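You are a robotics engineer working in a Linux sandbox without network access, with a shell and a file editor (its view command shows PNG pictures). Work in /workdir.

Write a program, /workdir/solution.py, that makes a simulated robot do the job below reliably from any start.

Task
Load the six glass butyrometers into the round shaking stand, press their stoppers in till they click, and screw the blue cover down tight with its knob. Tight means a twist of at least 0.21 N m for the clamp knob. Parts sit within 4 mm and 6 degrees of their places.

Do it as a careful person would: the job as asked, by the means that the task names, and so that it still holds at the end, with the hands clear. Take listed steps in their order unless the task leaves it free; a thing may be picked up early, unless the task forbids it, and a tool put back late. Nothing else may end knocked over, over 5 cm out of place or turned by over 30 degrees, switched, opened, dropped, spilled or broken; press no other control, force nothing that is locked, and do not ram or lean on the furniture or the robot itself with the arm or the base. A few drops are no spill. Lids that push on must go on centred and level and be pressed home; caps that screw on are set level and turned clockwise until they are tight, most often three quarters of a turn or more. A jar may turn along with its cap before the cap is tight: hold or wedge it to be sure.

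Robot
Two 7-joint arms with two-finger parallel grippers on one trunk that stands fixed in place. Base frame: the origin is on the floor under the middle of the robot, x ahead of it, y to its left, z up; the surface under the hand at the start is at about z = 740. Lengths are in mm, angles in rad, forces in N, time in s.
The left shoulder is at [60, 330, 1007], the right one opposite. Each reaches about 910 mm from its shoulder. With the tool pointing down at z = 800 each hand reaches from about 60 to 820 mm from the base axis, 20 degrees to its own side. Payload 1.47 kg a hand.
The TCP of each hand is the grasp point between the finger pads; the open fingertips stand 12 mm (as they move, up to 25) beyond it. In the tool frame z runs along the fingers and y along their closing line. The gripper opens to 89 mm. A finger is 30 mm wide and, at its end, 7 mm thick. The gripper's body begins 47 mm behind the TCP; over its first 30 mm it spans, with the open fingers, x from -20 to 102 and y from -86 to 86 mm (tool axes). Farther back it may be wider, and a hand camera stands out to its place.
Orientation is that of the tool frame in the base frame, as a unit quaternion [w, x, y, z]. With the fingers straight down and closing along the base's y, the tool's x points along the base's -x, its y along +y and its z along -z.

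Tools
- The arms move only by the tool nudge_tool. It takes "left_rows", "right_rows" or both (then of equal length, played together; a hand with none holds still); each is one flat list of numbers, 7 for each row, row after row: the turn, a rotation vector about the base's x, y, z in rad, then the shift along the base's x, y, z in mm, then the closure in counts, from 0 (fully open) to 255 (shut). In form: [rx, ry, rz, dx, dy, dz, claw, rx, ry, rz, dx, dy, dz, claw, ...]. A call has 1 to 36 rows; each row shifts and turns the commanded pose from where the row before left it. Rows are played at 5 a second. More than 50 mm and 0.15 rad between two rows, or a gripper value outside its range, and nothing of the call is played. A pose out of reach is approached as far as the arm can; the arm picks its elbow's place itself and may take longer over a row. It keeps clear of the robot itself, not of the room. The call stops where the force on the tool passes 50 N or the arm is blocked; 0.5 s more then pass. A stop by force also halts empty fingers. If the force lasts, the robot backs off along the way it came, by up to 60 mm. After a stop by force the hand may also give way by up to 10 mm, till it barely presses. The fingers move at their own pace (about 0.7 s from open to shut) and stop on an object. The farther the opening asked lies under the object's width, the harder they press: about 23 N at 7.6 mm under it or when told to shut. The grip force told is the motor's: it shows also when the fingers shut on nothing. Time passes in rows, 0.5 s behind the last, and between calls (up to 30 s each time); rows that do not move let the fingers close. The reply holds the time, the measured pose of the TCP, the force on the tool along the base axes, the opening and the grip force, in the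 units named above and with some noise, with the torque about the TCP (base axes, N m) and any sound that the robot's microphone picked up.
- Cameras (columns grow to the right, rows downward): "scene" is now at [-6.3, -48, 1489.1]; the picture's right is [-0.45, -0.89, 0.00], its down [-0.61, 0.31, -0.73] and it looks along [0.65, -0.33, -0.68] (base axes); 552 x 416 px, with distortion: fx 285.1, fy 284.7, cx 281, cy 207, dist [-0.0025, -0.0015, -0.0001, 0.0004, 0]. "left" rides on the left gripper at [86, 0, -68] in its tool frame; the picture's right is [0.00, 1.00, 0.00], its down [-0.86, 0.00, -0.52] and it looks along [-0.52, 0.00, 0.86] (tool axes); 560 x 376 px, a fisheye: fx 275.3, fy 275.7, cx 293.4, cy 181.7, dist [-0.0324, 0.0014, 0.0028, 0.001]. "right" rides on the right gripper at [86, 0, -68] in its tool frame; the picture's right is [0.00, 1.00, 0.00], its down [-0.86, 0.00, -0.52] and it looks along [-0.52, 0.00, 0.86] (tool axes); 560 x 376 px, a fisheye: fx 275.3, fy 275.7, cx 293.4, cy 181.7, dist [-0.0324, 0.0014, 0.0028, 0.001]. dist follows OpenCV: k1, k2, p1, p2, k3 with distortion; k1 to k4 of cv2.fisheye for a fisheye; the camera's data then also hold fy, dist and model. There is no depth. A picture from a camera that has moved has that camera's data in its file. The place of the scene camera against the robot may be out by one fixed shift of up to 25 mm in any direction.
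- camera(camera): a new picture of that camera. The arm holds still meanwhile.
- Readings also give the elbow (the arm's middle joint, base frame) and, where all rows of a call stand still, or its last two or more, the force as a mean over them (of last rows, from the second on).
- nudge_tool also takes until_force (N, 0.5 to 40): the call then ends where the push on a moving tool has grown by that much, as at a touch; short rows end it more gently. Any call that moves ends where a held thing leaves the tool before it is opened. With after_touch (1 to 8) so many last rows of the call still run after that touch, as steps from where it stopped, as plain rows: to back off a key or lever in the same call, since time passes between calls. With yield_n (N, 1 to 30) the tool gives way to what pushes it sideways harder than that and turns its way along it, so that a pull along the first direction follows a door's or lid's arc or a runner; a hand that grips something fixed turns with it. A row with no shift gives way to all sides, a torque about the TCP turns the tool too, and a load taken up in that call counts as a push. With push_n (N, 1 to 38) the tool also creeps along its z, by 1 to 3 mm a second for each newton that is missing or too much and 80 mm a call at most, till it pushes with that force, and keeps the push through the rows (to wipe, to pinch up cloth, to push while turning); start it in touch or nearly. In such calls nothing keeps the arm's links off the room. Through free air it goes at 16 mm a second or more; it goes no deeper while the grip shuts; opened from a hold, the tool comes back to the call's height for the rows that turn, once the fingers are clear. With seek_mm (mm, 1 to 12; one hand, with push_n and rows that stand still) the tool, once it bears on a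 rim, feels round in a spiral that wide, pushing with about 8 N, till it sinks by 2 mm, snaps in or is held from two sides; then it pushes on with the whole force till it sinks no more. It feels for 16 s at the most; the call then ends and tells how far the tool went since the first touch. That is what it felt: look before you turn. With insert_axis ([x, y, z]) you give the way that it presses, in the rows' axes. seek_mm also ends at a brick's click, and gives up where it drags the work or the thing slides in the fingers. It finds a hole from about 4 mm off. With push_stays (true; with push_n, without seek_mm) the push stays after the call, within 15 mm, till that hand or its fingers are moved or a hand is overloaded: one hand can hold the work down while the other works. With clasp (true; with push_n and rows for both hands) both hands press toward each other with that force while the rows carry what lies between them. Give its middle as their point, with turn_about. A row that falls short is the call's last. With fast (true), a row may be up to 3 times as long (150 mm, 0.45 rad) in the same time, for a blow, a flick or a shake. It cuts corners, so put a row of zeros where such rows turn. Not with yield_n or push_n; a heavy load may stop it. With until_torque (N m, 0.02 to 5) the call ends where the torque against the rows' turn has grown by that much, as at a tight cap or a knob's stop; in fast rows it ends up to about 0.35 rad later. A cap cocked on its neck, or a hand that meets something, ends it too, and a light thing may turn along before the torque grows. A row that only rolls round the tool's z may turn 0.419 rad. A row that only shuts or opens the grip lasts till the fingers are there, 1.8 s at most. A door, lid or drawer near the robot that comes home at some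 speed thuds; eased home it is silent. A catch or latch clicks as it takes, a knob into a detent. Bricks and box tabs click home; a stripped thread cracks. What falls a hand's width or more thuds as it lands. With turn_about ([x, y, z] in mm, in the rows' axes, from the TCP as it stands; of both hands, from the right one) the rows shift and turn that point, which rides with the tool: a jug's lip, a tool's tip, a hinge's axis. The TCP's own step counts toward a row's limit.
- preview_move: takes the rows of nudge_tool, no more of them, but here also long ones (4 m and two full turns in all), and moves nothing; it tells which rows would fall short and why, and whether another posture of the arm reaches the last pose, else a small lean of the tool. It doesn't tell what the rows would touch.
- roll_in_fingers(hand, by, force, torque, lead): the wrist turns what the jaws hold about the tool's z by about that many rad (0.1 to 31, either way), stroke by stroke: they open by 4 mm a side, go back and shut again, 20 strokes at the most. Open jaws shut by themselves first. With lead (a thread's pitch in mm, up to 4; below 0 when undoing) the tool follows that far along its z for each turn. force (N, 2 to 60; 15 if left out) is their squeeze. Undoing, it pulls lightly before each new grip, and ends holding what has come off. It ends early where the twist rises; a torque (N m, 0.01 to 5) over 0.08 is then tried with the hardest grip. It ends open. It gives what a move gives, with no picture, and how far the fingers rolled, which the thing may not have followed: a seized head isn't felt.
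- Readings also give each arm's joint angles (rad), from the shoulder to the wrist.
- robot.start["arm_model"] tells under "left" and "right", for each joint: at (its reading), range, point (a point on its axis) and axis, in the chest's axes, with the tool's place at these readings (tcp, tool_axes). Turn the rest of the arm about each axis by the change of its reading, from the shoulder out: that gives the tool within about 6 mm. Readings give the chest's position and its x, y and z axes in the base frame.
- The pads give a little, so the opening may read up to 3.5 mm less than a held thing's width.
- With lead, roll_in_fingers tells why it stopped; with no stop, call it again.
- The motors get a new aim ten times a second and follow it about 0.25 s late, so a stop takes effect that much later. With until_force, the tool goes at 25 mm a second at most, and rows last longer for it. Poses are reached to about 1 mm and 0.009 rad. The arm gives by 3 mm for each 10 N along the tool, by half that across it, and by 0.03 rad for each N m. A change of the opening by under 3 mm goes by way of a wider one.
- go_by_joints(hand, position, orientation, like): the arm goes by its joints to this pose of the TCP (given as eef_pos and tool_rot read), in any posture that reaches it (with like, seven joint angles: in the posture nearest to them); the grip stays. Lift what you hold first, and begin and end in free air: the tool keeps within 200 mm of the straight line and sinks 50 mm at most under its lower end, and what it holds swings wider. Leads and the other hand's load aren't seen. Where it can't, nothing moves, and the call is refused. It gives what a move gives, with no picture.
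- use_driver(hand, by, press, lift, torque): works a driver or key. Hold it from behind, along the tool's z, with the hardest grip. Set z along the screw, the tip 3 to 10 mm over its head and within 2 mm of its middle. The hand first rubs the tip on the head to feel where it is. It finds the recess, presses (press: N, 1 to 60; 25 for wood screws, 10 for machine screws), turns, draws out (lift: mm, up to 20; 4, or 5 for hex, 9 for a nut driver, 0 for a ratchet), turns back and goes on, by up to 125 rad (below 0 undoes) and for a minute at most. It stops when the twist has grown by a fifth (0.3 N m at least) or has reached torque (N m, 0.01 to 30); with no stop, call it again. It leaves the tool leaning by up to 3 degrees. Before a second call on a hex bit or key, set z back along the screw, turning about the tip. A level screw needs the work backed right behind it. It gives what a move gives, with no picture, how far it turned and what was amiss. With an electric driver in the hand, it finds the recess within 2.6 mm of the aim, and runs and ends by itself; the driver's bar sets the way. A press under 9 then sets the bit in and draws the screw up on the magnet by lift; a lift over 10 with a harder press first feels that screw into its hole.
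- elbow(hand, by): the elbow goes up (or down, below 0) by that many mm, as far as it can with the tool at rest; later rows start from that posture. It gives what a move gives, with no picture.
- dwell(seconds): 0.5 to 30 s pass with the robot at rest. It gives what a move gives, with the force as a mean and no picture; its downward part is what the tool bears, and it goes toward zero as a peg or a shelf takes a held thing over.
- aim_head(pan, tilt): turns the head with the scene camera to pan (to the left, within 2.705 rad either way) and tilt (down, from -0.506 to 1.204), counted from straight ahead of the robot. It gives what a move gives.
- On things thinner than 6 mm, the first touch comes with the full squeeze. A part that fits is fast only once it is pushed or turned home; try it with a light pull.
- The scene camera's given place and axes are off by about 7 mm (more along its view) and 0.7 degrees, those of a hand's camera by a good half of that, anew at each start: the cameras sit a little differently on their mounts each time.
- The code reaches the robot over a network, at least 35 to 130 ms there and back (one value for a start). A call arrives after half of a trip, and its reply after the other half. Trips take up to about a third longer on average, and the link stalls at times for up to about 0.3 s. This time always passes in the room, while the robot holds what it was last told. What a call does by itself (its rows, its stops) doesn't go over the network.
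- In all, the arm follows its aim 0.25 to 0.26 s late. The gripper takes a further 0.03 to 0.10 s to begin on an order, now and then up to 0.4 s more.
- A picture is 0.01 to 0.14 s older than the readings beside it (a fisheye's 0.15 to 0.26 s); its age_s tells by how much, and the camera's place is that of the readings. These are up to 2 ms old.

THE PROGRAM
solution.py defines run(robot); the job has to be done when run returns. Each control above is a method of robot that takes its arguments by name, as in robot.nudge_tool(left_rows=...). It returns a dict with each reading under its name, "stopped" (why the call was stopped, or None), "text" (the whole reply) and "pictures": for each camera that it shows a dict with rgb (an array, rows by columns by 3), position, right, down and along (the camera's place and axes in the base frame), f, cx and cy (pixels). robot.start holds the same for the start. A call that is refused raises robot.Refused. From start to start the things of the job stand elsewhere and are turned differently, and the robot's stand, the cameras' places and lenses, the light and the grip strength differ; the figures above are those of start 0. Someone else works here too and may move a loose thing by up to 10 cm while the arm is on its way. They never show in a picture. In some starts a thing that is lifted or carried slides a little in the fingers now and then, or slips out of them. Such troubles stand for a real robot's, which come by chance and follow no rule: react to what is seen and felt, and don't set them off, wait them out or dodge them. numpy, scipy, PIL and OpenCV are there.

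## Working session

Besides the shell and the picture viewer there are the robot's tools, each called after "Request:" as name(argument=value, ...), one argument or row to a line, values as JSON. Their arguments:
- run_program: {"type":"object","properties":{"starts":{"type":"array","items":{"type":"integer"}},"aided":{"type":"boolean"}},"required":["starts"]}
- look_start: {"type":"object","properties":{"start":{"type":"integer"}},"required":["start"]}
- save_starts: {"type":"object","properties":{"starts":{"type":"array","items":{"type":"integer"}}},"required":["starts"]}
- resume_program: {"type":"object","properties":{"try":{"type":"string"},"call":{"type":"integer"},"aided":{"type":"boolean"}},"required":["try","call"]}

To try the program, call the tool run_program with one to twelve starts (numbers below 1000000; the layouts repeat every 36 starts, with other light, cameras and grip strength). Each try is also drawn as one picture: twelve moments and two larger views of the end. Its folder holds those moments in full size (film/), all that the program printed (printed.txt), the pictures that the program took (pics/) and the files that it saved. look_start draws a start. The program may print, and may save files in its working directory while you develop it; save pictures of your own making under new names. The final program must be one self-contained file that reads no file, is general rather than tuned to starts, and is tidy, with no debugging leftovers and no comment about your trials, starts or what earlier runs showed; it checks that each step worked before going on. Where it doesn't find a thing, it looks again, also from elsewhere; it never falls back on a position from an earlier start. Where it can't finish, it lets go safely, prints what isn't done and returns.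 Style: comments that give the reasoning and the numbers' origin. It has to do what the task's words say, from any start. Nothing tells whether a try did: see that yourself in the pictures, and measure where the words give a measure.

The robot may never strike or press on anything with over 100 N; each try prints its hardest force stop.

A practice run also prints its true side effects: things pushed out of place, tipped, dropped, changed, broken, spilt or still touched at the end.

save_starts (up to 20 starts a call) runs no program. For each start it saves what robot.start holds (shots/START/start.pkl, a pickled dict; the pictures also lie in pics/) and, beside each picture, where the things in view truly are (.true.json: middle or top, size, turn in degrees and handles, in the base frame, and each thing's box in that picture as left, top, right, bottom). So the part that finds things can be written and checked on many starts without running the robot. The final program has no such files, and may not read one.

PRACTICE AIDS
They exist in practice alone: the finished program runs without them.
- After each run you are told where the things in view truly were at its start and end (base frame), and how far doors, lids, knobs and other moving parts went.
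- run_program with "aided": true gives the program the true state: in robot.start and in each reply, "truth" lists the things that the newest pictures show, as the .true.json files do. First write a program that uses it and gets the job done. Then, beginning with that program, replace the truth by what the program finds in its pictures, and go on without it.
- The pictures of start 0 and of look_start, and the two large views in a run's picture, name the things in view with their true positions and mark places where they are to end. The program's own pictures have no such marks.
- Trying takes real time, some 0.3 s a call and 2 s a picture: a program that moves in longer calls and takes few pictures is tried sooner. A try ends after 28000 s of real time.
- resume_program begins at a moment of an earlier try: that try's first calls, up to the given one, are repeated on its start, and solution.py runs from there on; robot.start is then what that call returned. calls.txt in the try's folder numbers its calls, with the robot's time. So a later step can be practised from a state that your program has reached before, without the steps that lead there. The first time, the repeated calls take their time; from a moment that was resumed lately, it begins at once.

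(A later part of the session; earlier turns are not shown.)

```bash
cd /workdir; sed -n 420,860p dev/main.py
```

```text
def top_view(views, colour, points):
    """A colour map on a level plane, averaged over the views: what lies in that plane stays sharp."""
    values, seen = np.moveaxis([view.sample(colour(view), points) for view in views], 1, 0)
    return (values * seen).sum(0) / np.maximum(seen.sum(0), 1)


def peaks(score, least, apart):
    """Indices of the local maxima, best first."""
    cells = np.argwhere((score == maximum_filter(score, apart)) & (score > least))
    return sorted(map(tuple, cells), key=lambda cell: -score[cell])


CELL = 2    # mm; step of the coarse searches, fine enough for the fit to take over


def search_discs(views, middle, half, colour, z, inner, outer):
    """Places at height z that have the colour out to radius inner, and not just beyond radius outer."""
    points = grid(middle, half, CELL, z)
    radius = np.linalg.norm(grid((0, 0), CELL * (outer // CELL + 4), CELL, 0), axis=-1)
    disc, surround = radius <= inner, (radius >= outer) & (radius <= outer + 6)
    score = cv2.filter2D(top_view(views, colour, points), -1, disc / disc.sum() - surround / surround.sum())
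    return [points[cell][:2] for cell in peaks(score, 0.3, 2 * (inner // CELL) + 1)]


def search_stoppers(views, middle, half):
    return search_discs(views, middle, half, orange, TRAY + 9, 7, 15)


def search_fallen_stoppers(views, middle, half):
    """A height midway between those of a stopper on the table and one on a tray serves for both."""
    return search_discs(views, middle, half, orange, TRAY, 7, 18)


def search_cover(views, middle, half, top=TABLE + COVER_HEIGHT):
    return search_discs(views, middle, half, blue, top - 21, 66, 80)


def search_knob(views, middle, half):
    return search_discs(views, middle, half, black, TABLE + 12, 12, 23)


def search_tubes(views, middle, half):
    """The glass hardly shows; a tube is a tan band over the rack with white milk above it."""
    points = grid(middle, half, CELL, TUBE_TOP - 66.5)
    total = count = 0
    for view in views:
        tint, milk = tan(view), white(view)
        level = (view.eye - points) * [1, 1, 0]
        away, facing = np.linalg.norm(level, axis=-1), unit(level)
        across = np.cross(facing, [0, 0, 1])
        band = np.mean([view.sample(tint, points + 11 * (np.cos(a) * facing + np.sin(a) * across))[0]
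                        for a in (-0.7, 0, 0.7)], 0)
        above, above_seen = view.sample(tint, points + 11 * facing + [0, 0, 13])
        below, below_seen = view.sample(tint, points + 16 * facing - [0, 0, 6])
        column = np.min([view.sample(milk, points + [0, 0, z])[0] for z in (22, 30, 39)], 0)
        # From straight above the milk hides the band, and from afar it is too thin.
        usable = above_seen * below_seen * (away > 0.25 * (view.eye[2] - PLATE)) * (away < 420)
        total = total + usable * column * np.clip(band - np.maximum(above, below), -0.1, 0.3)
        count = count + usable
    score = total / np.maximum(count, min(len(views), 2))
    return [points[cell][:2] for cell in peaks(score, 0.04, 11)]


def search_stand(views, middle, half, holes, turn):
    """Likely poses of the stand, within 30 degrees of turn.

    Its steel may look white, grey or green, so only the directions of edges count.
    They are held as complex numbers of twice their angle, which drops their sign.
    """
    turns = turn + np.radians(np.arange(-30, 30, 3))
    outlines = [stand_outline(np.array([0, 0, t]), holes) for t in turns]
    heights = np.fmax(outlines[0][:, 3], outlines[0][:, 4])
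    offsets = grid((0, 0), 78, CELL, 0) @ [1, 1j, 0]
    scores = weight = 0
    for z in np.unique(heights):
        points = grid(middle, half, CELL, z)
        total = count = 0
        for view in views:
            tones, seen = view.sample(view.tone, points)
            dx, dy = np.gradient(cv2.GaussianBlur(tones, (0, 0), 0.8), axis=(0, 1))
            edge = ((dx + 1j * dy) ** 2).sum(2)
            total, count = total + seen * edge / (np.abs(edge) + 0.25), count + seen
        field = total / np.maximum(count, 1)
        matches = []
        for outline in outlines:
            rays = [(offsets - complex(x, y), r) for x, y, r in outline[heights == z, :3]]
            rings = sum(np.exp(-0.5 * ((np.abs(ray) - r) / 1.5) ** 2 + 2j * np.angle(ray)) for ray, r in rays)
            matches.append(cv2.filter2D(field.real, -1, rings.real) + cv2.filter2D(field.imag, -1, rings.imag))
        scores, weight = scores + np.array(matches), weight + np.abs(rings).sum()
    return [np.array([*points[cell][:2], turns[scores[:, cell[0], cell[1]].argmax()]])
            for cell in peaks(scores.max(0) / weight, 0.1, 13)]


# Each of the two ways to trace a model in a view returns a function that gives
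# points on the model's outline, and the outline's normals there in the picture.

def trace_circles(view, outline):
    middles = np.c_[outline[:, :2], np.fmax(outline[:, 3], outline[:, 4])]
    # A point for about every third pixel.
    counts = np.clip(2 * view.focal[0] * outline[:, 2] / np.linalg.norm(middles - view.eye, axis=1), 20, 120).astype(int)
    circle = np.repeat(np.arange(len(outline)), counts)
    angles = np.concatenate([np.arange(n) * 2 * np.pi / n for n in counts])
    outward = np.c_[np.cos(angles), np.sin(angles)]
    far = ((outline[circle, :2] + outline[circle, 2:3] * outward - view.eye[:2]) * outward).sum(1) > 0
    column = np.where(far, 3, 4)
    shown = np.isfinite(outline[circle, column])
    circle, outward, column = circle[shown], outward[shown], column[shown]

    def locate(rows):
        return np.c_[rows[circle, :2] + rows[circle, 2:3] * outward, rows[circle, column]]

    onward = np.cross([0, 0, 0.1], np.c_[outward, np.zeros(len(outward))])
    return locate, unit(view.project(locate(outline) + onward) - view.project(locate(outline)))[:, ::-1] * [1, -1]


def trace_cylinders(view, rims):
    """A cylinder's outline is the hull of its two rims; where two overlap, neither shows an edge."""
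    pixels = view.project(rims).astype(np.float32)
    hulls = [cv2.convexHull(points, returnPoints=False)[:, 0] for points in pixels]
    marks = []
    for k, hull in enumerate(hulls):
        for a, b in zip(hull, np.roll(hull, -1)):
            count = int(np.linalg.norm(pixels[k, b] - pixels[k, a]) / 3) + 1
            for share in (np.arange(count) + 0.5) / count:
                pixel = tuple(map(float, pixels[k, a] + share * (pixels[k, b] - pixels[k, a])))
                if all(cv2.pointPolygonTest(pixels[m, other], pixel, True) < -1 for m, other in enumerate(hulls) if m != k):
                    marks.append((k, a, b, share))
    k, a, b, share = map(np.array, zip(*marks))

    def locate(points):
        return points[k, a] + share[:, None] * (points[k, b] - points[k, a])

    return locate, unit(pixels[k, b] - pixels[k, a])[:, ::-1] * [1, -1]


def find_edges(view, points, normals, span):
    """Look for the strongest edge within span pixels of each point, along its normal.

    Returns which points found one, the pixels found, and how many points were in sight.
    """
    pixels = view.project(points)
    steps = np.arange(-span - 0.5, span + 0.51, 0.25)
    probes = (pixels[:, None] + steps[:, None] * normals[:, None]).astype(np.float32)
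    seen = cv2.remap(view.free, probes, None, cv2.INTER_NEAREST).min(1) > 0
    light = np.stack([map_coordinates(s, [probes[..., 1], probes[..., 0]], prefilter=False) for s in view.splines], -1)
    tones = light / (3 * (np.abs(light).mean(1, keepdims=True) + 8) ** (2 / 3))    # scaled like the square roots
    change = np.linalg.norm(tones[:, 4:] - tones[:, :-4], axis=-1)     # over one pixel
    peak = change.argmax(1)
    # The grain makes changes of up to about 0.3.
    good = seen & (peak > 0) & (peak < change.shape[1] - 1) & (change.max(1) > 0.45)
    peak = np.clip(peak, 1, change.shape[1] - 2)
    before, at, after = (change[np.arange(len(peak)), peak + i] for i in (-1, 0, 1))
    offsets = steps[peak + 2] + 0.25 * (before - after) / (2 * (before - 2 * at + after) - 1e-9)
    return good, pixels + normals * offsets[:, None], seen.sum()


Fit = namedtuple("Fit", "values support seen")
# Support is the share of an outline that lies on edges.  Chance gives about 0.25,
# a round look-alike about 0.5, and the right thing in free sight over 0.8.
SURE = 0.62       # to tell what a thing is
STILL_THERE = 0.4  # to confirm a known thing that is partly hidden


def fit(views, model, guess, spans=(4, 2.5, 1.5), camera=None, trace=trace_circles):
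    """Adjust the values of model(values) until its outline lies on the edges in the views.

    With camera, the last six values are that camera's mount.
    """
    def misses(values):
        if camera:
            camera.mount = values[-6:].copy()
        shape = model(values)
        return np.concatenate([((view.project(locate(shape)) - pixels) * normals).sum(1)[good]
                               for view, (locate, normals), (good, pixels, _) in zip(views, traces, edges)])

    values = np.array(guess, float)
    for span in spans:
        shape = model(values)
        traces = [trace(view, shape) for view in views]
        edges = [find_edges(view, locate(shape), normals, span) for view, (locate, normals) in zip(views, traces)]
        seen = sum(found[2] for found in edges)
        if len(misses(values)) < len(values) + 8:
            return Fit(values, 0.0, seen)
        values = least_squares(misses, values, loss="cauchy", f_scale=span / 5, x_scale="jac", max_nfev=15).x
        remaining = misses(values)
    return Fit(values, (np.abs(remaining) < 0.8).sum() / max(seen, 20), seen)


# A kind of loose part: the height of its top where it waits, how far below that the
# fingertips go, its width between the pads, and the tilts of the tool that hold it well.
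Kind = namedtuple("Kind", "name outline search top depth width tilts")
TUBE = Kind("butyrometer", tube_outline, search_tubes, TUBE_TOP, 20, 18, range(5, 46, 5))
STOPPER = Kind("stopper", stopper_outline, search_stoppers, TABLE + 32, 11, 19, range(10, 51, 5))
COVER = Kind("cover", cover_outline, search_cover, TABLE + COVER_HEIGHT, 19, 31, range(10, 61, 5))
KNOB = Kind("knob", knob_outline, search_knob, TABLE + KNOB_HEIGHT, 16, 32, range(0, 61, 5))

# The cylinders that show of a part in any attitude: radius, and the depths of both rims under its top.
CYLINDERS = {TUBE: [(10.6, 27.1, 61)], STOPPER: [(10, 0, 13), (5.4, 13, 25)], KNOB: [(15.9, 0, 23)]}


def fit_part(views, kind, guess, top=None):
    return fit(views, lambda xy: kind.outline(*xy, top or kind.top), guess)


def rims(kind, top, axis):
    axis = unit(axis)
    side = unit(np.cross(axis, [0.8, 0.5, 0.33]))     # any direction off the axis will do
    angles = np.linspace(0, 2 * np.pi, 24, endpoint=False)[:, None]
    ring = np.cos(angles) * side + np.sin(angles) * np.cross(axis, side)
    return np.array([np.vstack([top - depth * axis + radius * ring for depth in depths])
                     for radius, *depths in CYLINDERS[kind]])


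def attitudes(*tilts):
    """Axes at these tilts from upright, all round the compass."""
    return [-lean(heading, tilt)[:, 2] for tilt in tilts for heading in range(0, 360, 30 if tilt % 180 else 360)]


def fit_leaning_tube(views, hole):
    """Top and axis of a tube that stands in a hole, where it can lean by 26 degrees; None if there is none."""
    pivot = np.array([*hole, RACK])
    fits = [fit(views, lambda arm: rims(TUBE, pivot + arm, arm), (TUBE_TOP - RACK) * axis, (6, 3, 1.5),
                trace=trace_cylinders) for axis in attitudes(0, 11, 22)]
    best = max(fits, key=lambda found: found.support)
    return (pivot + best.values, unit(best.values)) if best.support > SURE else None


def fit_fallen(views, kind, xy):
    """Top and axis of a stopper or knob that rests near xy on the table or a tray; None if there is none."""
    # Its body fills the space that has its colour in all views.
    colour = orange if kind is STOPPER else black
    levels = np.array([grid(xy, 30, CELL, z) for z in np.arange(TABLE, TRAY + 34, CELL)])
    values, seen = np.moveaxis([view.sample(colour(view), np.vstack(levels)) for view in views], 1, 0)
    filled = gaussian_filter((np.maximum(values, 1 - seen).min(0) * (seen.sum(0) > 1)).reshape(levels.shape[:3]),
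                             2.5, mode="constant")
    middle = min((levels[cell] for cell in peaks(filled, 0.5, 9)), key=lambda p: np.linalg.norm(p[:2] - xy), default=None)
    if middle is None:
        return None

    def model(pose):
        return rims(kind, pose[:3], pose[3:])

    def rests(found):
        """On the table, on a tray, or with its plug in a tray's hole."""
        points = model(found.values)
        low = points[..., 2].min()
        borne = min(abs(low - TABLE), abs(low - TRAY)) < 3 or (found.values[5] > 0 and TABLE < low < TRAY)
        return borne and among(points[0].mean(0)[:2], [middle[:2]], 9)

    guesses = [[*([*middle[:2], floor + 10] + 9 * axis), *axis]
               for floor in (TABLE, TRAY) for axis in attitudes(0, 30, 60, 90, 180)]
    fits = [fit(views, model, guess, (8, 4, 2, 1.5), trace=trace_cylinders) for guess in guesses]
    best = max(filter(rests, fits), key=lambda found: found.support, default=None)
    if best is None or best.support < STILL_THERE:      # the trays may hide much of it
        return None
    axis = unit(best.values[3:])
    # Within the fit's error of 8 degrees of level or plumb, it rests flat.
    flat = axis * [1, 1, 0] if abs(axis[2]) < 0.14 else axis * UP if abs(axis[2]) > 0.99 else axis
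    return best.values[:3], unit(flat)


def knob_is_overturned(views, xy):
    """Whether the dark bore shows in its upper face."""
    face = grid(xy, 10, 1, KNOB.top)
    radius = np.linalg.norm(face[..., :2] - xy, axis=-1)
    light = top_view(views, lambda view: view.log[..., 1], face)
    return light[(radius > 7) & (radius < 10)].mean() - light[radius < 2.5].mean() > 0.15


def finger_middle(views):
    """Where along the tool's y the fingers meet, which may be 2 mm off the TCP as read.

    The open fingers are dark in every view and mirror each other about that place.
    """
    view = views[0]
    backdrop = np.percentile([v.log[..., 1] for v in views], 80, axis=0).astype(np.float32)
    y, z = np.meshgrid(view.opening / 2 + np.arange(-22, 25, 0.2), np.arange(-10, 30.0))

    def finger(side, middle):
        # Their outlines lie about 10 mm behind the middle of the pads.
        return view.sample(backdrop, view.p + np.stack([np.full_like(y, -10), middle + side * y, z], -1) @ view.R.T)[0]

    dark, bright = np.percentile(finger(1, 0), [20, 80])
    low, high = 0.7 * dark + 0.3 * bright, 0.3 * dark + 0.7 * bright
    return min(np.arange(-3, 3, 0.05),
               key=lambda m: np.abs(ramp(finger(1, m), low, high) - ramp(finger(-1, m), low, high)).mean())


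def pocket_turn(view, near):
    """The turn of the six dark pockets in the cover's underside, whose middle is near that point."""
    for xy in search_discs([view], near, 130, blue, near[2], 66, 80)[:1]:
        found = fit([view], lambda v: underside_outline(*v), [*xy, near[2]], (6, 4, 2.5, 1.5))
        x, y, z = found.values
        radius, angle = np.meshgrid(HOLE_CIRCLE + np.arange(-9, 10), np.radians(np.arange(360)), indexing="ij")
        points = np.stack([x + radius * np.cos(angle), y + radius * np.sin(angle), np.full_like(angle, z)], -1)
        shade = -view.sample(view.log[..., 2], points)[0].mean(0)
        sixfold = (shade * np.exp(6j * angle[0])).mean()
        # A pure sixfold wave would give 0.71 of the spread.
        if found.support > STILL_THERE and abs(sixfold) > 0.4 * shade.std():
            return np.angle(sixfold) / 6
    raise Trouble("the pockets under the cover can't be made out")


# ---------------------------------------------------------------- moving

BUMP = 12     # N; well above the noise and the weight of any part, so the hand has met something
# The table stands in a corner of the room, at 45 degrees to the robot.  An elbow that
# is 190 mm nearer to the side wall than the right shoulder has the forearm against it.
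TO_WALL = unit(np.array([-1.0, -1, 0]))
ELBOW_STEP = 50   # about the most that one row moves it
ELBOW_LIMIT = 190 - ELBOW_STEP


class Hand:
    """One arm and its gripper, with its latest readings."""

    def __init__(self, robot, side):
        self.robot, self.side = robot, side
        self.camera = Camera()
        self.claw = 0.0
        self.clicked = False      # whether a click was heard since this was last cleared
        self.read(robot.start)

    def read(self, reply):
        w, x, y, z = reply[self.side + "_tool_rot"]
        self.p = np.array(reply[self.side + "_eef_pos"], float)
        self.R = Rotation.from_quat([x, y, z, w]).as_matrix()
        self.opening = reply[self.side + "_grip_width"]
        self.force = np.linalg.norm(reply[self.side + "_force"])
        self.joints = reply[self.side + "_joint angles"]
        self.elbow_room = ELBOW_LIMIT - (reply[self.side + "_elbow"] - SHOULDER) @ TO_WALL
        self.clicked |= "snap" in reply["text"] or "click" in reply["text"]
        return reply

    def rows(self, shift, turn=(0, 0, 0), step=45):
        """Equal rows, within the limits of 50 mm and 0.15 rad each."""
        count = max(1, int(np.ceil(max(np.linalg.norm(shift) / step, np.linalg.norm(turn) / 0.14))))
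        return [[*np.divide(turn, count), *np.divide(shift, count), self.claw]] * count

    def play(self, rows, **options):
        """Play rows; returns why they were stopped, or None."""
        for first in range(0, len(rows), 36):
            flat = [float(value) for row in rows[first:first + 36] for value in row]
            stopped = self.read(self.robot.nudge_tool(**{self.side + "_rows": flat}, **options))["stopped"]
            if stopped:
                return stopped
        return None

    def move(self, rows, **options):
        stopped = self.play(rows, **options)
        if stopped:
            raise Trouble(stopped)

    def sweep(self, rows):
        """A long move.  The robot places the elbow without regard to the room, so the hand
        goes only as far at a time as is safe, and an elbow that swings out is raised."""
        while rows:
            if self.elbow_room < ELBOW_STEP:
                self.read(self.robot.elbow(hand=self.side, by=100))
            room = self.elbow_room
            count = max(1, int(room // ELBOW_STEP))
            self.move(rows[:count])
            rows = rows[count:]
            if self.elbow_room < min(room, 0):
                raise Trouble("the elbow comes too near the wall")

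    def follow(self, points, **options):
        self.move([row for a, b in zip([self.p, *points], points) for row in self.rows(b - a)], **options)

    def go(self, p, R, step=45):
        """Straight to a pose.  Rows that fall short don't stop a call, so the readings must tell."""
        for attempt in range(4):
            shift, turn = p - self.p, Rotation.from_matrix(R @ self.R.T).as_rotvec()
            far, askew = np.linalg.norm(shift), np.linalg.norm(turn)
            if attempt and far < 4 and askew < (0.009 if attempt < 3 else 0.02):
                return
            if attempt == 3 or (attempt and (far > 25 or askew > 0.05 or self.force > BUMP)):
                break
            self.sweep(self.rows(shift, turn * (askew > 0.008), step))   # the wrist ignores smaller turns
        raise Trouble("the %s hand doesn't get to its place" % self.side)

    def travel(self, p, R, height=CRUISE):
        """Up to height, across and down, keeping within reach, which shrinks with height."""
        def column(foot, orientation):
            levels = np.linspace(foot[2], height, int(abs(height - foot[2]) // 45) + 2)[1:]
            return [within_reach([*foot[:2], z], orientation) for z in levels if height > foot[2] + 3]

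        self.follow(column(self.p, self.R))
        down = column(p, R)[::-1] + [p]
        # Near half a turn, the short way round may be the one that the last joint can't take.
        if Rotation.from_matrix(R @ self.R.T).magnitude() > 2.5:
            self.go(within_reach((self.p + down[0]) / 2, lean(-30, 10), 20), lean(-30, 10))
        self.go(down[0], R)
        if len(down) > 1:
            self.follow(down[1:], until_force=BUMP)     # things may have been moved since the last look
            self.go(p, R)

    def settle(self, target, offset=(0, 0, 0), tolerance=0.6):
        """Bring the point at offset in the tool frame onto target, closer than one move does."""
        for _ in range(6):
            error = target - (self.p + self.R @ offset)
            if np.hypot(*error[:2]) < tolerance and abs(error[2]) < 1.2:
                return
            self.move(self.rows(error))

    def wind_to(self, angle):
        """Roll the tool until the last joint reads this angle; the arms count it in opposite senses."""
        model = self.robot.start["arm_model"][self.side]
        sense = np.dot(model["axis"][6], model["tool_axes"][2])
        self.move(self.rows([0, 0, 0], self.R[:, 2] * sense * (angle - self.joints[6])))

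    def rise(self, by, step=25):
        self.move(self.rows([0, 0, by], step=step))

    def sink(self, by, step, force):
        """Go down until the push has grown by force; returns whether it did."""
        return self.play(self.rows([0, 0, -by], step=step), until_force=force) is not None

    def seek(self, width, force):
        """Feel round for a hole under the load and press it in."""
        self.play(self.rows([0, 0, 0]) * 2, push_n=force, seek_mm=width, insert_axis=[0, 0, -1])

    def aim_opening(self, opening):
        self.claw = 255 * (1 - min(opening / FULL_OPENING, 1))

    def set_opening(self, opening):
        self.aim_opening(opening)
        self.move(self.rows([0, 0, 0]) * 2)

    def look(self):
        # A picture is up to 0.26 s older than the pose that comes with it, so rest first.
        self.read(self.robot.dwell(seconds=0.5))
        picture = self.robot.camera(camera=self.side)["pictures"][self.side]
        return View(picture, self.camera, self.p, self.R, self.opening)

    def look_at(self, target, azimuth, tilt, distance):
        """Look with target 10 degrees above the picture's middle, where the fingers don't hide it."""
        R = lean(azimuth, tilt)
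        sight = np.radians(31.2 - 10)     # the camera's axis is 31.2 degrees off the tool's
        p = target - R @ (distance * np.array([-np.sin(sight), 0, np.cos(sight)]) + Camera.PLACE)
```

```bash
cd /workdir; sed -n 860,1260p dev/main.py
```

```text
        p = target - R @ (distance * np.array([-np.sin(sight), 0, np.cos(sight)]) + Camera.PLACE)
        p[2] = max(p[2], CRUISE + 5)
        self.travel(within_reach(p, R), R)
        return self.look()


# ---------------------------------------------------------------- the job

# Rounds of poses (TCP, azimuth) that look straight down on the work area from well
# above the stand.  A later round is only taken if something is still missing.
SURVEYS = [[((470, -470, 1130), -30), ((560, -350, 1130), -30), ((640, -230, 1120), -30)],
           [((640, -110, 1090), 10), ((720, -330, 1090), -20), ((600, -560, 1090), -60)],
           [((450, -610, 1090), -80), ((490, -340, 1090), -90), ((520, -200, 1090), -70)]]
SURVEY_TILT = 31
POST = np.array([400.0, -430, 1120]), lean(-90, 0)      # where the right hand begins them
# Looks at the stand (azimuth, tilt, distance), varied enough to fix all six errors of the mount.
CALIBRATION = [(-10, 30, 260), (45, 15, 270), (20, 50, 300), (-55, 45, 300), (-100, 15, 270), (-50, 5, 330)]
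# Where the cover's hub is shown to the left camera: in free air between the arms.
SHOW_PLACE = np.array([540.0, -70.0, 1190.0])
# The left hand looks up at it from one side, and otherwise waits out of the right arm's way.
HELPER_LOOKS, HELPER_WAITS, HELPER_AIM = SHOW_PLACE + [0, 140, -120], SHOW_PLACE + [0, 340, -120], lean(90, -120)
TUBE_CARRY = PLATE + TUBE_LENGTH + 16     # a tube's top, with its tip clear of rack and plate
PATIENCE = 5                              # failures in a row before giving up

# What the fingers hold: its kind, its width between them, the middle of its top in the
# tool frame, and where that top goes and how the tool is turned when it is set down.
Load = namedtuple("Load", "kind width offset place orientation")


class Job:
    def __init__(self, robot):
        self.robot = robot
        self.hand, self.helper = Hand(robot, "right"), Hand(robot, "left")
        self.calibrated = False
        self.posture = None                     # the right arm's joints at its POST
        self.grip_middle = np.zeros(3)          # where the fingers meet, in the tool frame
        self.homes = {TUBE: [], STOPPER: []}    # kind: the holes of its racks or trays
        self.fixtures = np.zeros((0, 4))        # racks and trays as balls
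        self.bare = None                        # places with bare table around them
        self.stand = None                       # x, y, turn
        self.loose = {}                         # kind: places of the parts that still wait
        self.strays = {}                        # kind: places where a missing part may be
        self.searched = []                      # those of them that have had a close look
        self.doubted = []                       # places where a waiting part wasn't found as expected
        self.load = None
        self.holes = [EMPTY] * 6
        self.unclicked = set()                  # holes whose stopper sits in the neck but hasn't clicked
        self.covered = self.knob_on = self.tight = False

    def run(self):
        failures, surveyed = 0, False
        while not self.tight and failures < PATIENCE:
            try:
                if not surveyed:
                    self.survey()
                    surveyed = True
                to_do = sum(self.wanted().values())
                self.take_step()
                if sum(self.wanted().values()) < to_do:
                    failures = 0
            except (Trouble, self.robot.Refused) as trouble:
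                print("Trouble:", trouble)
                failures, surveyed = failures + 1, False
                self.free_hand()
        self.withdraw()
        self.report()

    def take_step(self):
        """The next step in the task's order, but first the search for a part of that kind that is astray."""
        kind = next((kind for kind, count in self.wanted().items() if count), None)
        if self.unclicked:
            self.press_stopper()
        elif self.strays.get(kind) and len(self.loose[kind]) < self.wanted()[kind]:
            self.right_tube() if kind is TUBE else self.stand_up(kind)
        else:
            {TUBE: self.load_tube, STOPPER: self.fit_stopper, COVER: self.fit_cover,
             KNOB: self.set_knob, None: self.tighten_knob}[kind]()

    def wanted(self):
        """How many parts of each kind are still to be put in."""
        return {TUBE: self.holes.count(EMPTY), STOPPER: 6 - self.holes.count(STOPPERED),
                COVER: int(not self.covered), KNOB: int(not self.knob_on)}

    def report(self):
        if self.tight:
            print("Done: six butyrometers loaded and stoppered, the cover on and its knob tight.")
            return
        left = ["%d %s(s) to put in" % (count, kind.name) for kind, count in self.wanted().items() if count]
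        left += ["%d stopper(s) to press home" % len(self.unclicked)] * bool(self.unclicked)
        print("Not done:", ", ".join(left + ["the knob to tighten"]) + ".")

    # ------------------------------------------------------------ finding things

    def survey(self):
        """Find the stand and the parts that still wait, looking from more places while any is missing."""
        hand = self.hand
        if self.posture is None:
            self.take_posts()
        else:
            self.return_to_post()
        if not self.calibrated:
            hand.camera.mount = np.zeros(6)
        views, stand = [], None
        for poses in SURVEYS:
            for p, azimuth in poses:
                hand.travel(np.array(p, float), lean(azimuth, SURVEY_TILT))
                views.append(hand.look())
            hand.camera.cast = colour_cast(views)
            stand = self.find_stand(views)
            if stand is None:
                continue
            self.stand = stand
            if not self.calibrated:
                views = self.calibrate(views)
            self.loose = self.find_parts(views)
            if all(len(self.loose[kind]) == count for kind, count in self.wanted().items()):
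                break
        if stand is None:
            raise Trouble("the stand is not to be seen")
        self.map_table(views)
        self.strays = {kind: self.find_strays(views, kind) for kind in CYLINDERS}
        self.doubted = []

    def take_posts(self):
        """Turn the right camera away from the robot, and point the left one up at SHOW_PLACE.

        The left wrist first unwinds to where the swing needs it; the way points keep
        both hands high and apart.
        """
        helper = self.helper
        helper.wind_to(-1)
        helper.go(np.array([520.0, 260, 1100]), lean(60, 0))
        helper.go(HELPER_WAITS, HELPER_AIM)
        self.hand.travel(*POST)
        self.posture = self.hand.joints

    def return_to_post(self):
        """The arm may have drifted into an awkward posture, so it goes back by its joints where it can."""
        hand, (p, R) = self.hand, POST
        hand.follow([within_reach([*hand.p[:2], p[2]], hand.R)])
        hand.aim_opening(FULL_OPENING)
        if hand.p[2] > CRUISE + 50:       # on that way it may sink by 50 mm
            x, y, z, w = map(float, Rotation.from_matrix(R).as_quat())
            with suppress(self.robot.Refused):
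                hand.read(self.robot.go_by_joints(hand="right", position=p.tolist(), orientation=[w, x, y, z],
                                                  like=self.posture))
        hand.travel(p, R)

    def stand_model(self, stand):
        return stand_outline(stand, self.holes)

    def find_stand(self, views):
        turn = 0.0 if self.stand is None else self.stand[2]
        if self.covered:    # the cover hides the stand, but is centred on it
            fits = [fit_part(views, COVER, xy, COVER_HOME)
                    for xy in search_cover(views, WORK_MIDDLE, WORK_HALF, COVER_HOME)[:3]]
            fits = [found._replace(values=np.append(found.values, turn)) for found in fits]
        elif self.calibrated:
            fits = [fit(views, self.stand_model, guess)
                    for guess in search_stand(views, WORK_MIDDLE, WORK_HALF, self.holes, turn)[:5]]
        else:               # the views still disagree, so each must confirm it by itself
            fits = []
            for guess in search_stand(views, WORK_MIDDLE, WORK_HALF, self.holes, turn)[:2]:
                single = [self.stand_in(view, guess) for view in views]
                fits.append(sorted(single, key=lambda found: found.support)[-2])
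        best = max(fits, key=lambda found: found.support, default=None)
        return best.values if best and best.support > STILL_THERE else None

    def stand_in(self, view, near):
        """The stand's pose as one view has it."""
        guesses = search_stand([view], near, 110, self.holes, near[2])
        return fit([view], self.stand_model, guesses[0] if guesses else near)

    def calibrate(self, views):
        """Fit the camera's mount, which is off by several mm, so that all views agree."""
        hand, camera = self.hand, self.hand.camera
        views = views + [hand.look_at(np.array([*self.stand[:2], PLATE]), *look) for look in CALIBRATION]

        def holes_in(view, stand):
            return view.project(np.c_[hole_places(stand), np.full(6, PLATE)])

        singles = [(view, self.stand_in(view, self.stand)) for view in views]
        sightings = [(view, holes_in(view, found.values)) for view, found in singles if found.support > STILL_THERE]

        def misses(values):
            camera.mount = values[3:].copy()
            usual = camera.mount / [4, 4, 4, 0.007, 0.007, 0.007]     # the stated size of its errors
            return np.concatenate([(holes_in(view, values) - seen).ravel() for view, seen in sightings] + [usual])

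        rough = least_squares(misses, [*self.stand, *camera.mount], loss="cauchy", f_scale=2, x_scale="jac").x
        misses(rough)
        self.stand = fit(views, self.stand_model, rough, (3, 2, 1.5), camera).values[:3]

        # The other parts lie at other distances and angles, which tells a shift from a turn.
        parts = [(kind, xy) for kind, places in self.find_parts(views).items() for xy in places]

        def scene(values):
            places = values[3:-6].reshape(-1, 2)
            return np.vstack([self.stand_model(values)] + [k.outline(*xy, k.top) for (k, _), xy in zip(parts, places)])

        guess = np.concatenate([self.stand, *[xy for _, xy in parts], camera.mount])
        self.stand = fit(views, scene, guess, (2, 1.5), camera).values[:3]
        checks = [fit([view], self.stand_model, self.stand, (1.5,)) for view in views]
        if sum(c.support > SURE and np.linalg.norm((c.values - self.stand)[:2]) < 1.5 for c in checks) < len(views) - 2:
            raise Trouble("the views of the stand don't agree")
        for view in views:
            view.mask_hand()
        self.grip_middle[1] = finger_middle(views)
        self.calibrated = True
        return views

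    def find_parts(self, views):
        """The parts that wait upright, ready to be picked up."""
        loose = {}
        for kind, count in self.wanted().items():
            homes = self.homes.get(kind, [])
            guesses = homes + kind.search(views, WORK_MIDDLE, WORK_HALF) if count else []
            guesses = [xy for xy in guesses if not among(xy, [self.stand[:2]], 75) and not among(xy, self.doubted, 8)]
            loose[kind] = places = []
            for found in sorted((fit_part(views, kind, xy) for xy in guesses[:count + 14]), key=lambda f: -f.support):
                xy = found.values
                # A tube or stopper that is off its hole's axis leans or lies.
                seated = len(homes) < 6 or among(xy, homes, 2.5)
                upright = seated and not (kind is KNOB and knob_is_overturned(views, xy))
                if found.support > SURE and upright and not among(xy, places, 15) and len(places) < count:
                    places.append(xy)
        return loose

    def find_strays(self, views, kind):
        """Where to look more closely for the parts that are missing, the likeliest place first."""
        if len(self.loose[kind]) == self.wanted()[kind]:
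            return []
        if kind is TUBE:
            holes = self.free_homes(TUBE) + [xy for xy, held in zip(hole_places(self.stand), self.holes) if held == EMPTY]
            return [hole for hole in holes if fit_leaning_tube(views, hole)]
        guesses = [xy for xy in (search_knob if kind is KNOB else search_fallen_stoppers)(views, WORK_MIDDLE, WORK_HALF)
                   if among(xy, [SHOULDER[:2]], TABLE_REACH) and not among(xy, [self.stand[:2]], 75)
                   and not among(xy, self.loose[kind], 12)]
        return sorted(guesses[:3], key=lambda xy: among(xy, self.searched, 15))

    def free_homes(self, kind):
        return [xy for xy in self.homes.get(kind, []) if not among(xy, self.loose[kind], 12)]

    def map_table(self, views):
        """Note where the table is bare, and where racks and trays are: under the parts as they are first seen."""
        points = grid(WORK_MIDDLE, WORK_HALF, 4, TABLE)
        clearance = 4 * distance_transform_edt(top_view(views, green, points) > 0.75)
        self.bare = points[::4, ::4, :2][clearance[::4, ::4] > 35]    # the knob's radius and as much again
        new = [(kind, xy) for kind, homes in self.homes.items() for xy in self.loose[kind] if not among(xy, homes, 12)]
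        for kind, xy in new:
            self.homes[kind].append(xy)
        # A tray is what hides the mat round the stoppers, out to half its diagonal between two.
        points = grid(WORK_MIDDLE, WORK_HALF, 6, TRAY)
        trays = [[x, y, TRAY - 4, 4] for x, y, _ in points[top_view(views, green, points) < 0.1]
                 if among([x, y], [xy for kind, xy in new if kind is STOPPER], 32)]
        racks = [rod(xy, 26, TABLE, RACK + 10) for kind, xy in new if kind is TUBE]
        self.fixtures = np.vstack([self.fixtures, np.reshape(trays, (-1, 4)), *racks])

    def close_views(self, xy, top):
        """Look at a place from three sides, each time from as low as the hand has room."""
        hand, balls, views = self.hand, self.spot(xy, top, 0).balls, []
        hand.aim_opening(FULL_OPENING)
        for azimuth in (-100, -20, 60):
            R = lean(azimuth, 0)
            p = within_reach([*xy, top + 65], R, 30)
            while p[2] < CRUISE and (hand_gap(p, R, FULL_OPENING, balls) < 15 or arm_gap(p, R, balls) < 30):
                p = within_reach(p + 20 * UP, R, 30)
            hand.travel(p, R)
            views.append(hand.look())
        return views

    def follow_stand(self, view):
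        """Update the stand's pose from a close view."""
        if self.covered:
            found = fit_part([view], COVER, self.stand[:2], COVER_HOME)
        else:
            found = fit([view], self.stand_model, self.stand)
        if found.support < STILL_THERE or np.linalg.norm(found.values[:2] - self.stand[:2]) > 5:
            raise Trouble("the stand is not where it was")
        self.stand[:len(found.values)] = found.values

    def check_stand(self, view):
        """Notice from a passing view, if it shows enough of it, that the stand was moved."""
        found = fit([view], self.stand_model, self.stand)
        if found.seen > 100 and (found.support < 0.3 or np.linalg.norm(found.values[:2] - self.stand[:2]) > 6):
            raise Trouble("the stand is not where it was")

    def nearest_loose(self, kind):
        if not self.loose[kind]:
            raise Trouble("no %s is to be seen" % kind.name)
        return min(self.loose[kind], key=lambda xy: np.linalg.norm(xy - self.stand[:2]))

    def bare_places(self, near):
        """Places on the bare table that the hand reaches upright, the nearest first."""
        places = [xy for xy in self.bare if spare_reach(np.array([*xy, TABLE + 80]), lean(0, 0)) > 25]
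        return sorted(places, key=lambda xy: np.linalg.norm(xy - near))

    def spot(self, xy, tip, rise):
        """A Spot with the known obstacles that reach above the fingertips, except those on its own axis."""
        balls = [self.fixtures, rod(self.stand, 8, PLATE, POST_TOP), rod(self.stand, 4, POST_TOP, STUD_TOP),
                 drum(self.stand, 74, COVER_HOME - 17 if self.covered else PLATE)]
        balls += [rod(place, 11, PLATE, STOPPER_HOME if held == STOPPERED else TUBE_TOP)
                  for place, held in zip(hole_places(self.stand), self.holes) if held != EMPTY]
        balls += [rod(place, 11, PLATE, TUBE_TOP) for place in self.loose[TUBE]]
        balls += [rod(place, 12, TRAY, STOPPER.top) for place in self.loose[STOPPER]]
        balls += [rod(place, 16, TABLE + 8, TABLE + COVER_HEIGHT) for place in self.loose[COVER] + self.loose[KNOB]]
        balls += [drum(place, 72, TABLE + 8) for place in self.loose[COVER] if np.linalg.norm(place - xy) > 10]
        balls = np.vstack(balls)
        matter = (np.linalg.norm(balls[:, :2] - xy, axis=1) > 10) & (balls[:, 2] + balls[:, 3] > tip)
        return Spot(xy, tip, rise, balls[matter])

    # ------------------------------------------------------------ handling

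    def pick(self, kind, xy, R):
        """Look at a waiting part from just above, grip it and lift it a little."""
        hand = self.hand

        def grasp():
            return grasp_point(xy, kind.top - kind.depth, R) - R @ self.grip_middle

        hand.aim_opening(kind.width + 16)
        hand.travel(grasp() + 45 * UP, R)
        view = hand.look()
        guesses = [guess for guess in kind.search([view], xy, 100) if np.linalg.norm(guess - xy) < 10]
        fits = [fit_part([view], kind, guess) for guess in [xy, *guesses[:2]]]
        fits = [found for found in fits if np.linalg.norm(found.values - xy) < 10]
        best = max(fits, key=lambda found: found.support, default=None)
        if best is None or best.support < STILL_THERE:
            self.doubted.append(xy)
            raise Trouble("the %s is not where it was" % kind.name)
        self.loose[kind] = [place for place in self.loose[kind] if np.linalg.norm(place - xy) > 10]
        xy = best.values
        self.grip(kind, kind.width, np.array([*xy, kind.top]), grasp(), R)
        hand.rise(25, step=10)
        self.check_grip()

    def grip(self, kind, width, top, p, R):
        """Come down to p, with the fingers astride the part that has its top there, and close them."""
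        hand = self.hand
        hand.settle(p + 22 * UP, tolerance=1.0)    # the fingertips are still above it
        if hand.sink(22, 5, 6):
            raise Trouble("the fingers met something beside the %s" % kind.name)
        hand.settle(p, tolerance=0.8)
        hand.set_opening(0)
        offset = hand.R.T @ (top - hand.p)
        offset[1] = self.grip_middle[1]            # the fingers have centred it
        self.load = Load(kind, width, offset, top, R)
        self.check_grip()

    def holding(self):
        return self.load is not None and abs(self.hand.opening - self.load.width) < 5

    def check_grip(self):
        if not self.holding():
            raise Trouble("the %s is not in the fingers" % self.load.kind.name)

    def load_top(self):
        return self.hand.p + self.hand.R @ self.load.offset

    def carry(self, xy, top, R, height=CRUISE):
        self.hand.travel(np.array([*xy[:2], top]) - R @ self.load.offset, R, height)
        self.check_grip()

    def carry_tube(self, xy, R):
        """A tube hangs lower than the tops of the others and the post, so it must go round them."""
        hand, offset = self.hand, self.load.offset
        start = self.load_top()[:2]
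        standing = self.loose[TUBE] + [p for p, held in zip(hole_places(self.stand), self.holes) if held != EMPTY]
        posts = np.array([[*self.stand[:2], 8]] + [[*place, 12] for place in standing])
        halfway = Rotation.from_matrix([hand.R, R]).mean().as_matrix()

        def tcp(place, orientation):
            return np.array([*place, TUBE_CARRY]) - orientation @ offset

        via = detour(start, xy, posts, lambda place: spare_reach(tcp(place, halfway), halfway) > 8)
        hand.go(tcp(via, halfway), halfway, step=25)
        hand.go(tcp(xy, R), R, step=25)
        self.check_grip()

    def measure_load(self, view):
        """Follow a slide in the fingers.  The cover's wide rim tells its whole place; of the
        small parts too little shows for more than the height, the way they slide."""
        outline, top = self.load.kind.outline, self.load_top()
        if self.load.kind is COVER:
            found = fit([view], lambda point: outline(*point), top, (12, 6, 3, 1.5))
        else:
            found = fit([view], lambda z: outline(*top[:2], *z), top[2:], (12, 6, 3, 1.5))
        if found.support > STILL_THERE:
            top[-len(found.values):] = found.values
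            self.load = self.load._replace(offset=self.hand.R.T @ (top - self.hand.p))
        return found.support > STILL_THERE

    def align(self, xy, top):
        self.hand.settle(np.array([*xy[:2], top]), self.load.offset)

    def lower(self, top, step, force):
        """Lower the load until its top is at this height or it bears; returns whether it bears."""
        touched = self.hand.sink(max(self.load_top()[2] - top, step), step, force)
        self.check_grip()
        return touched
```

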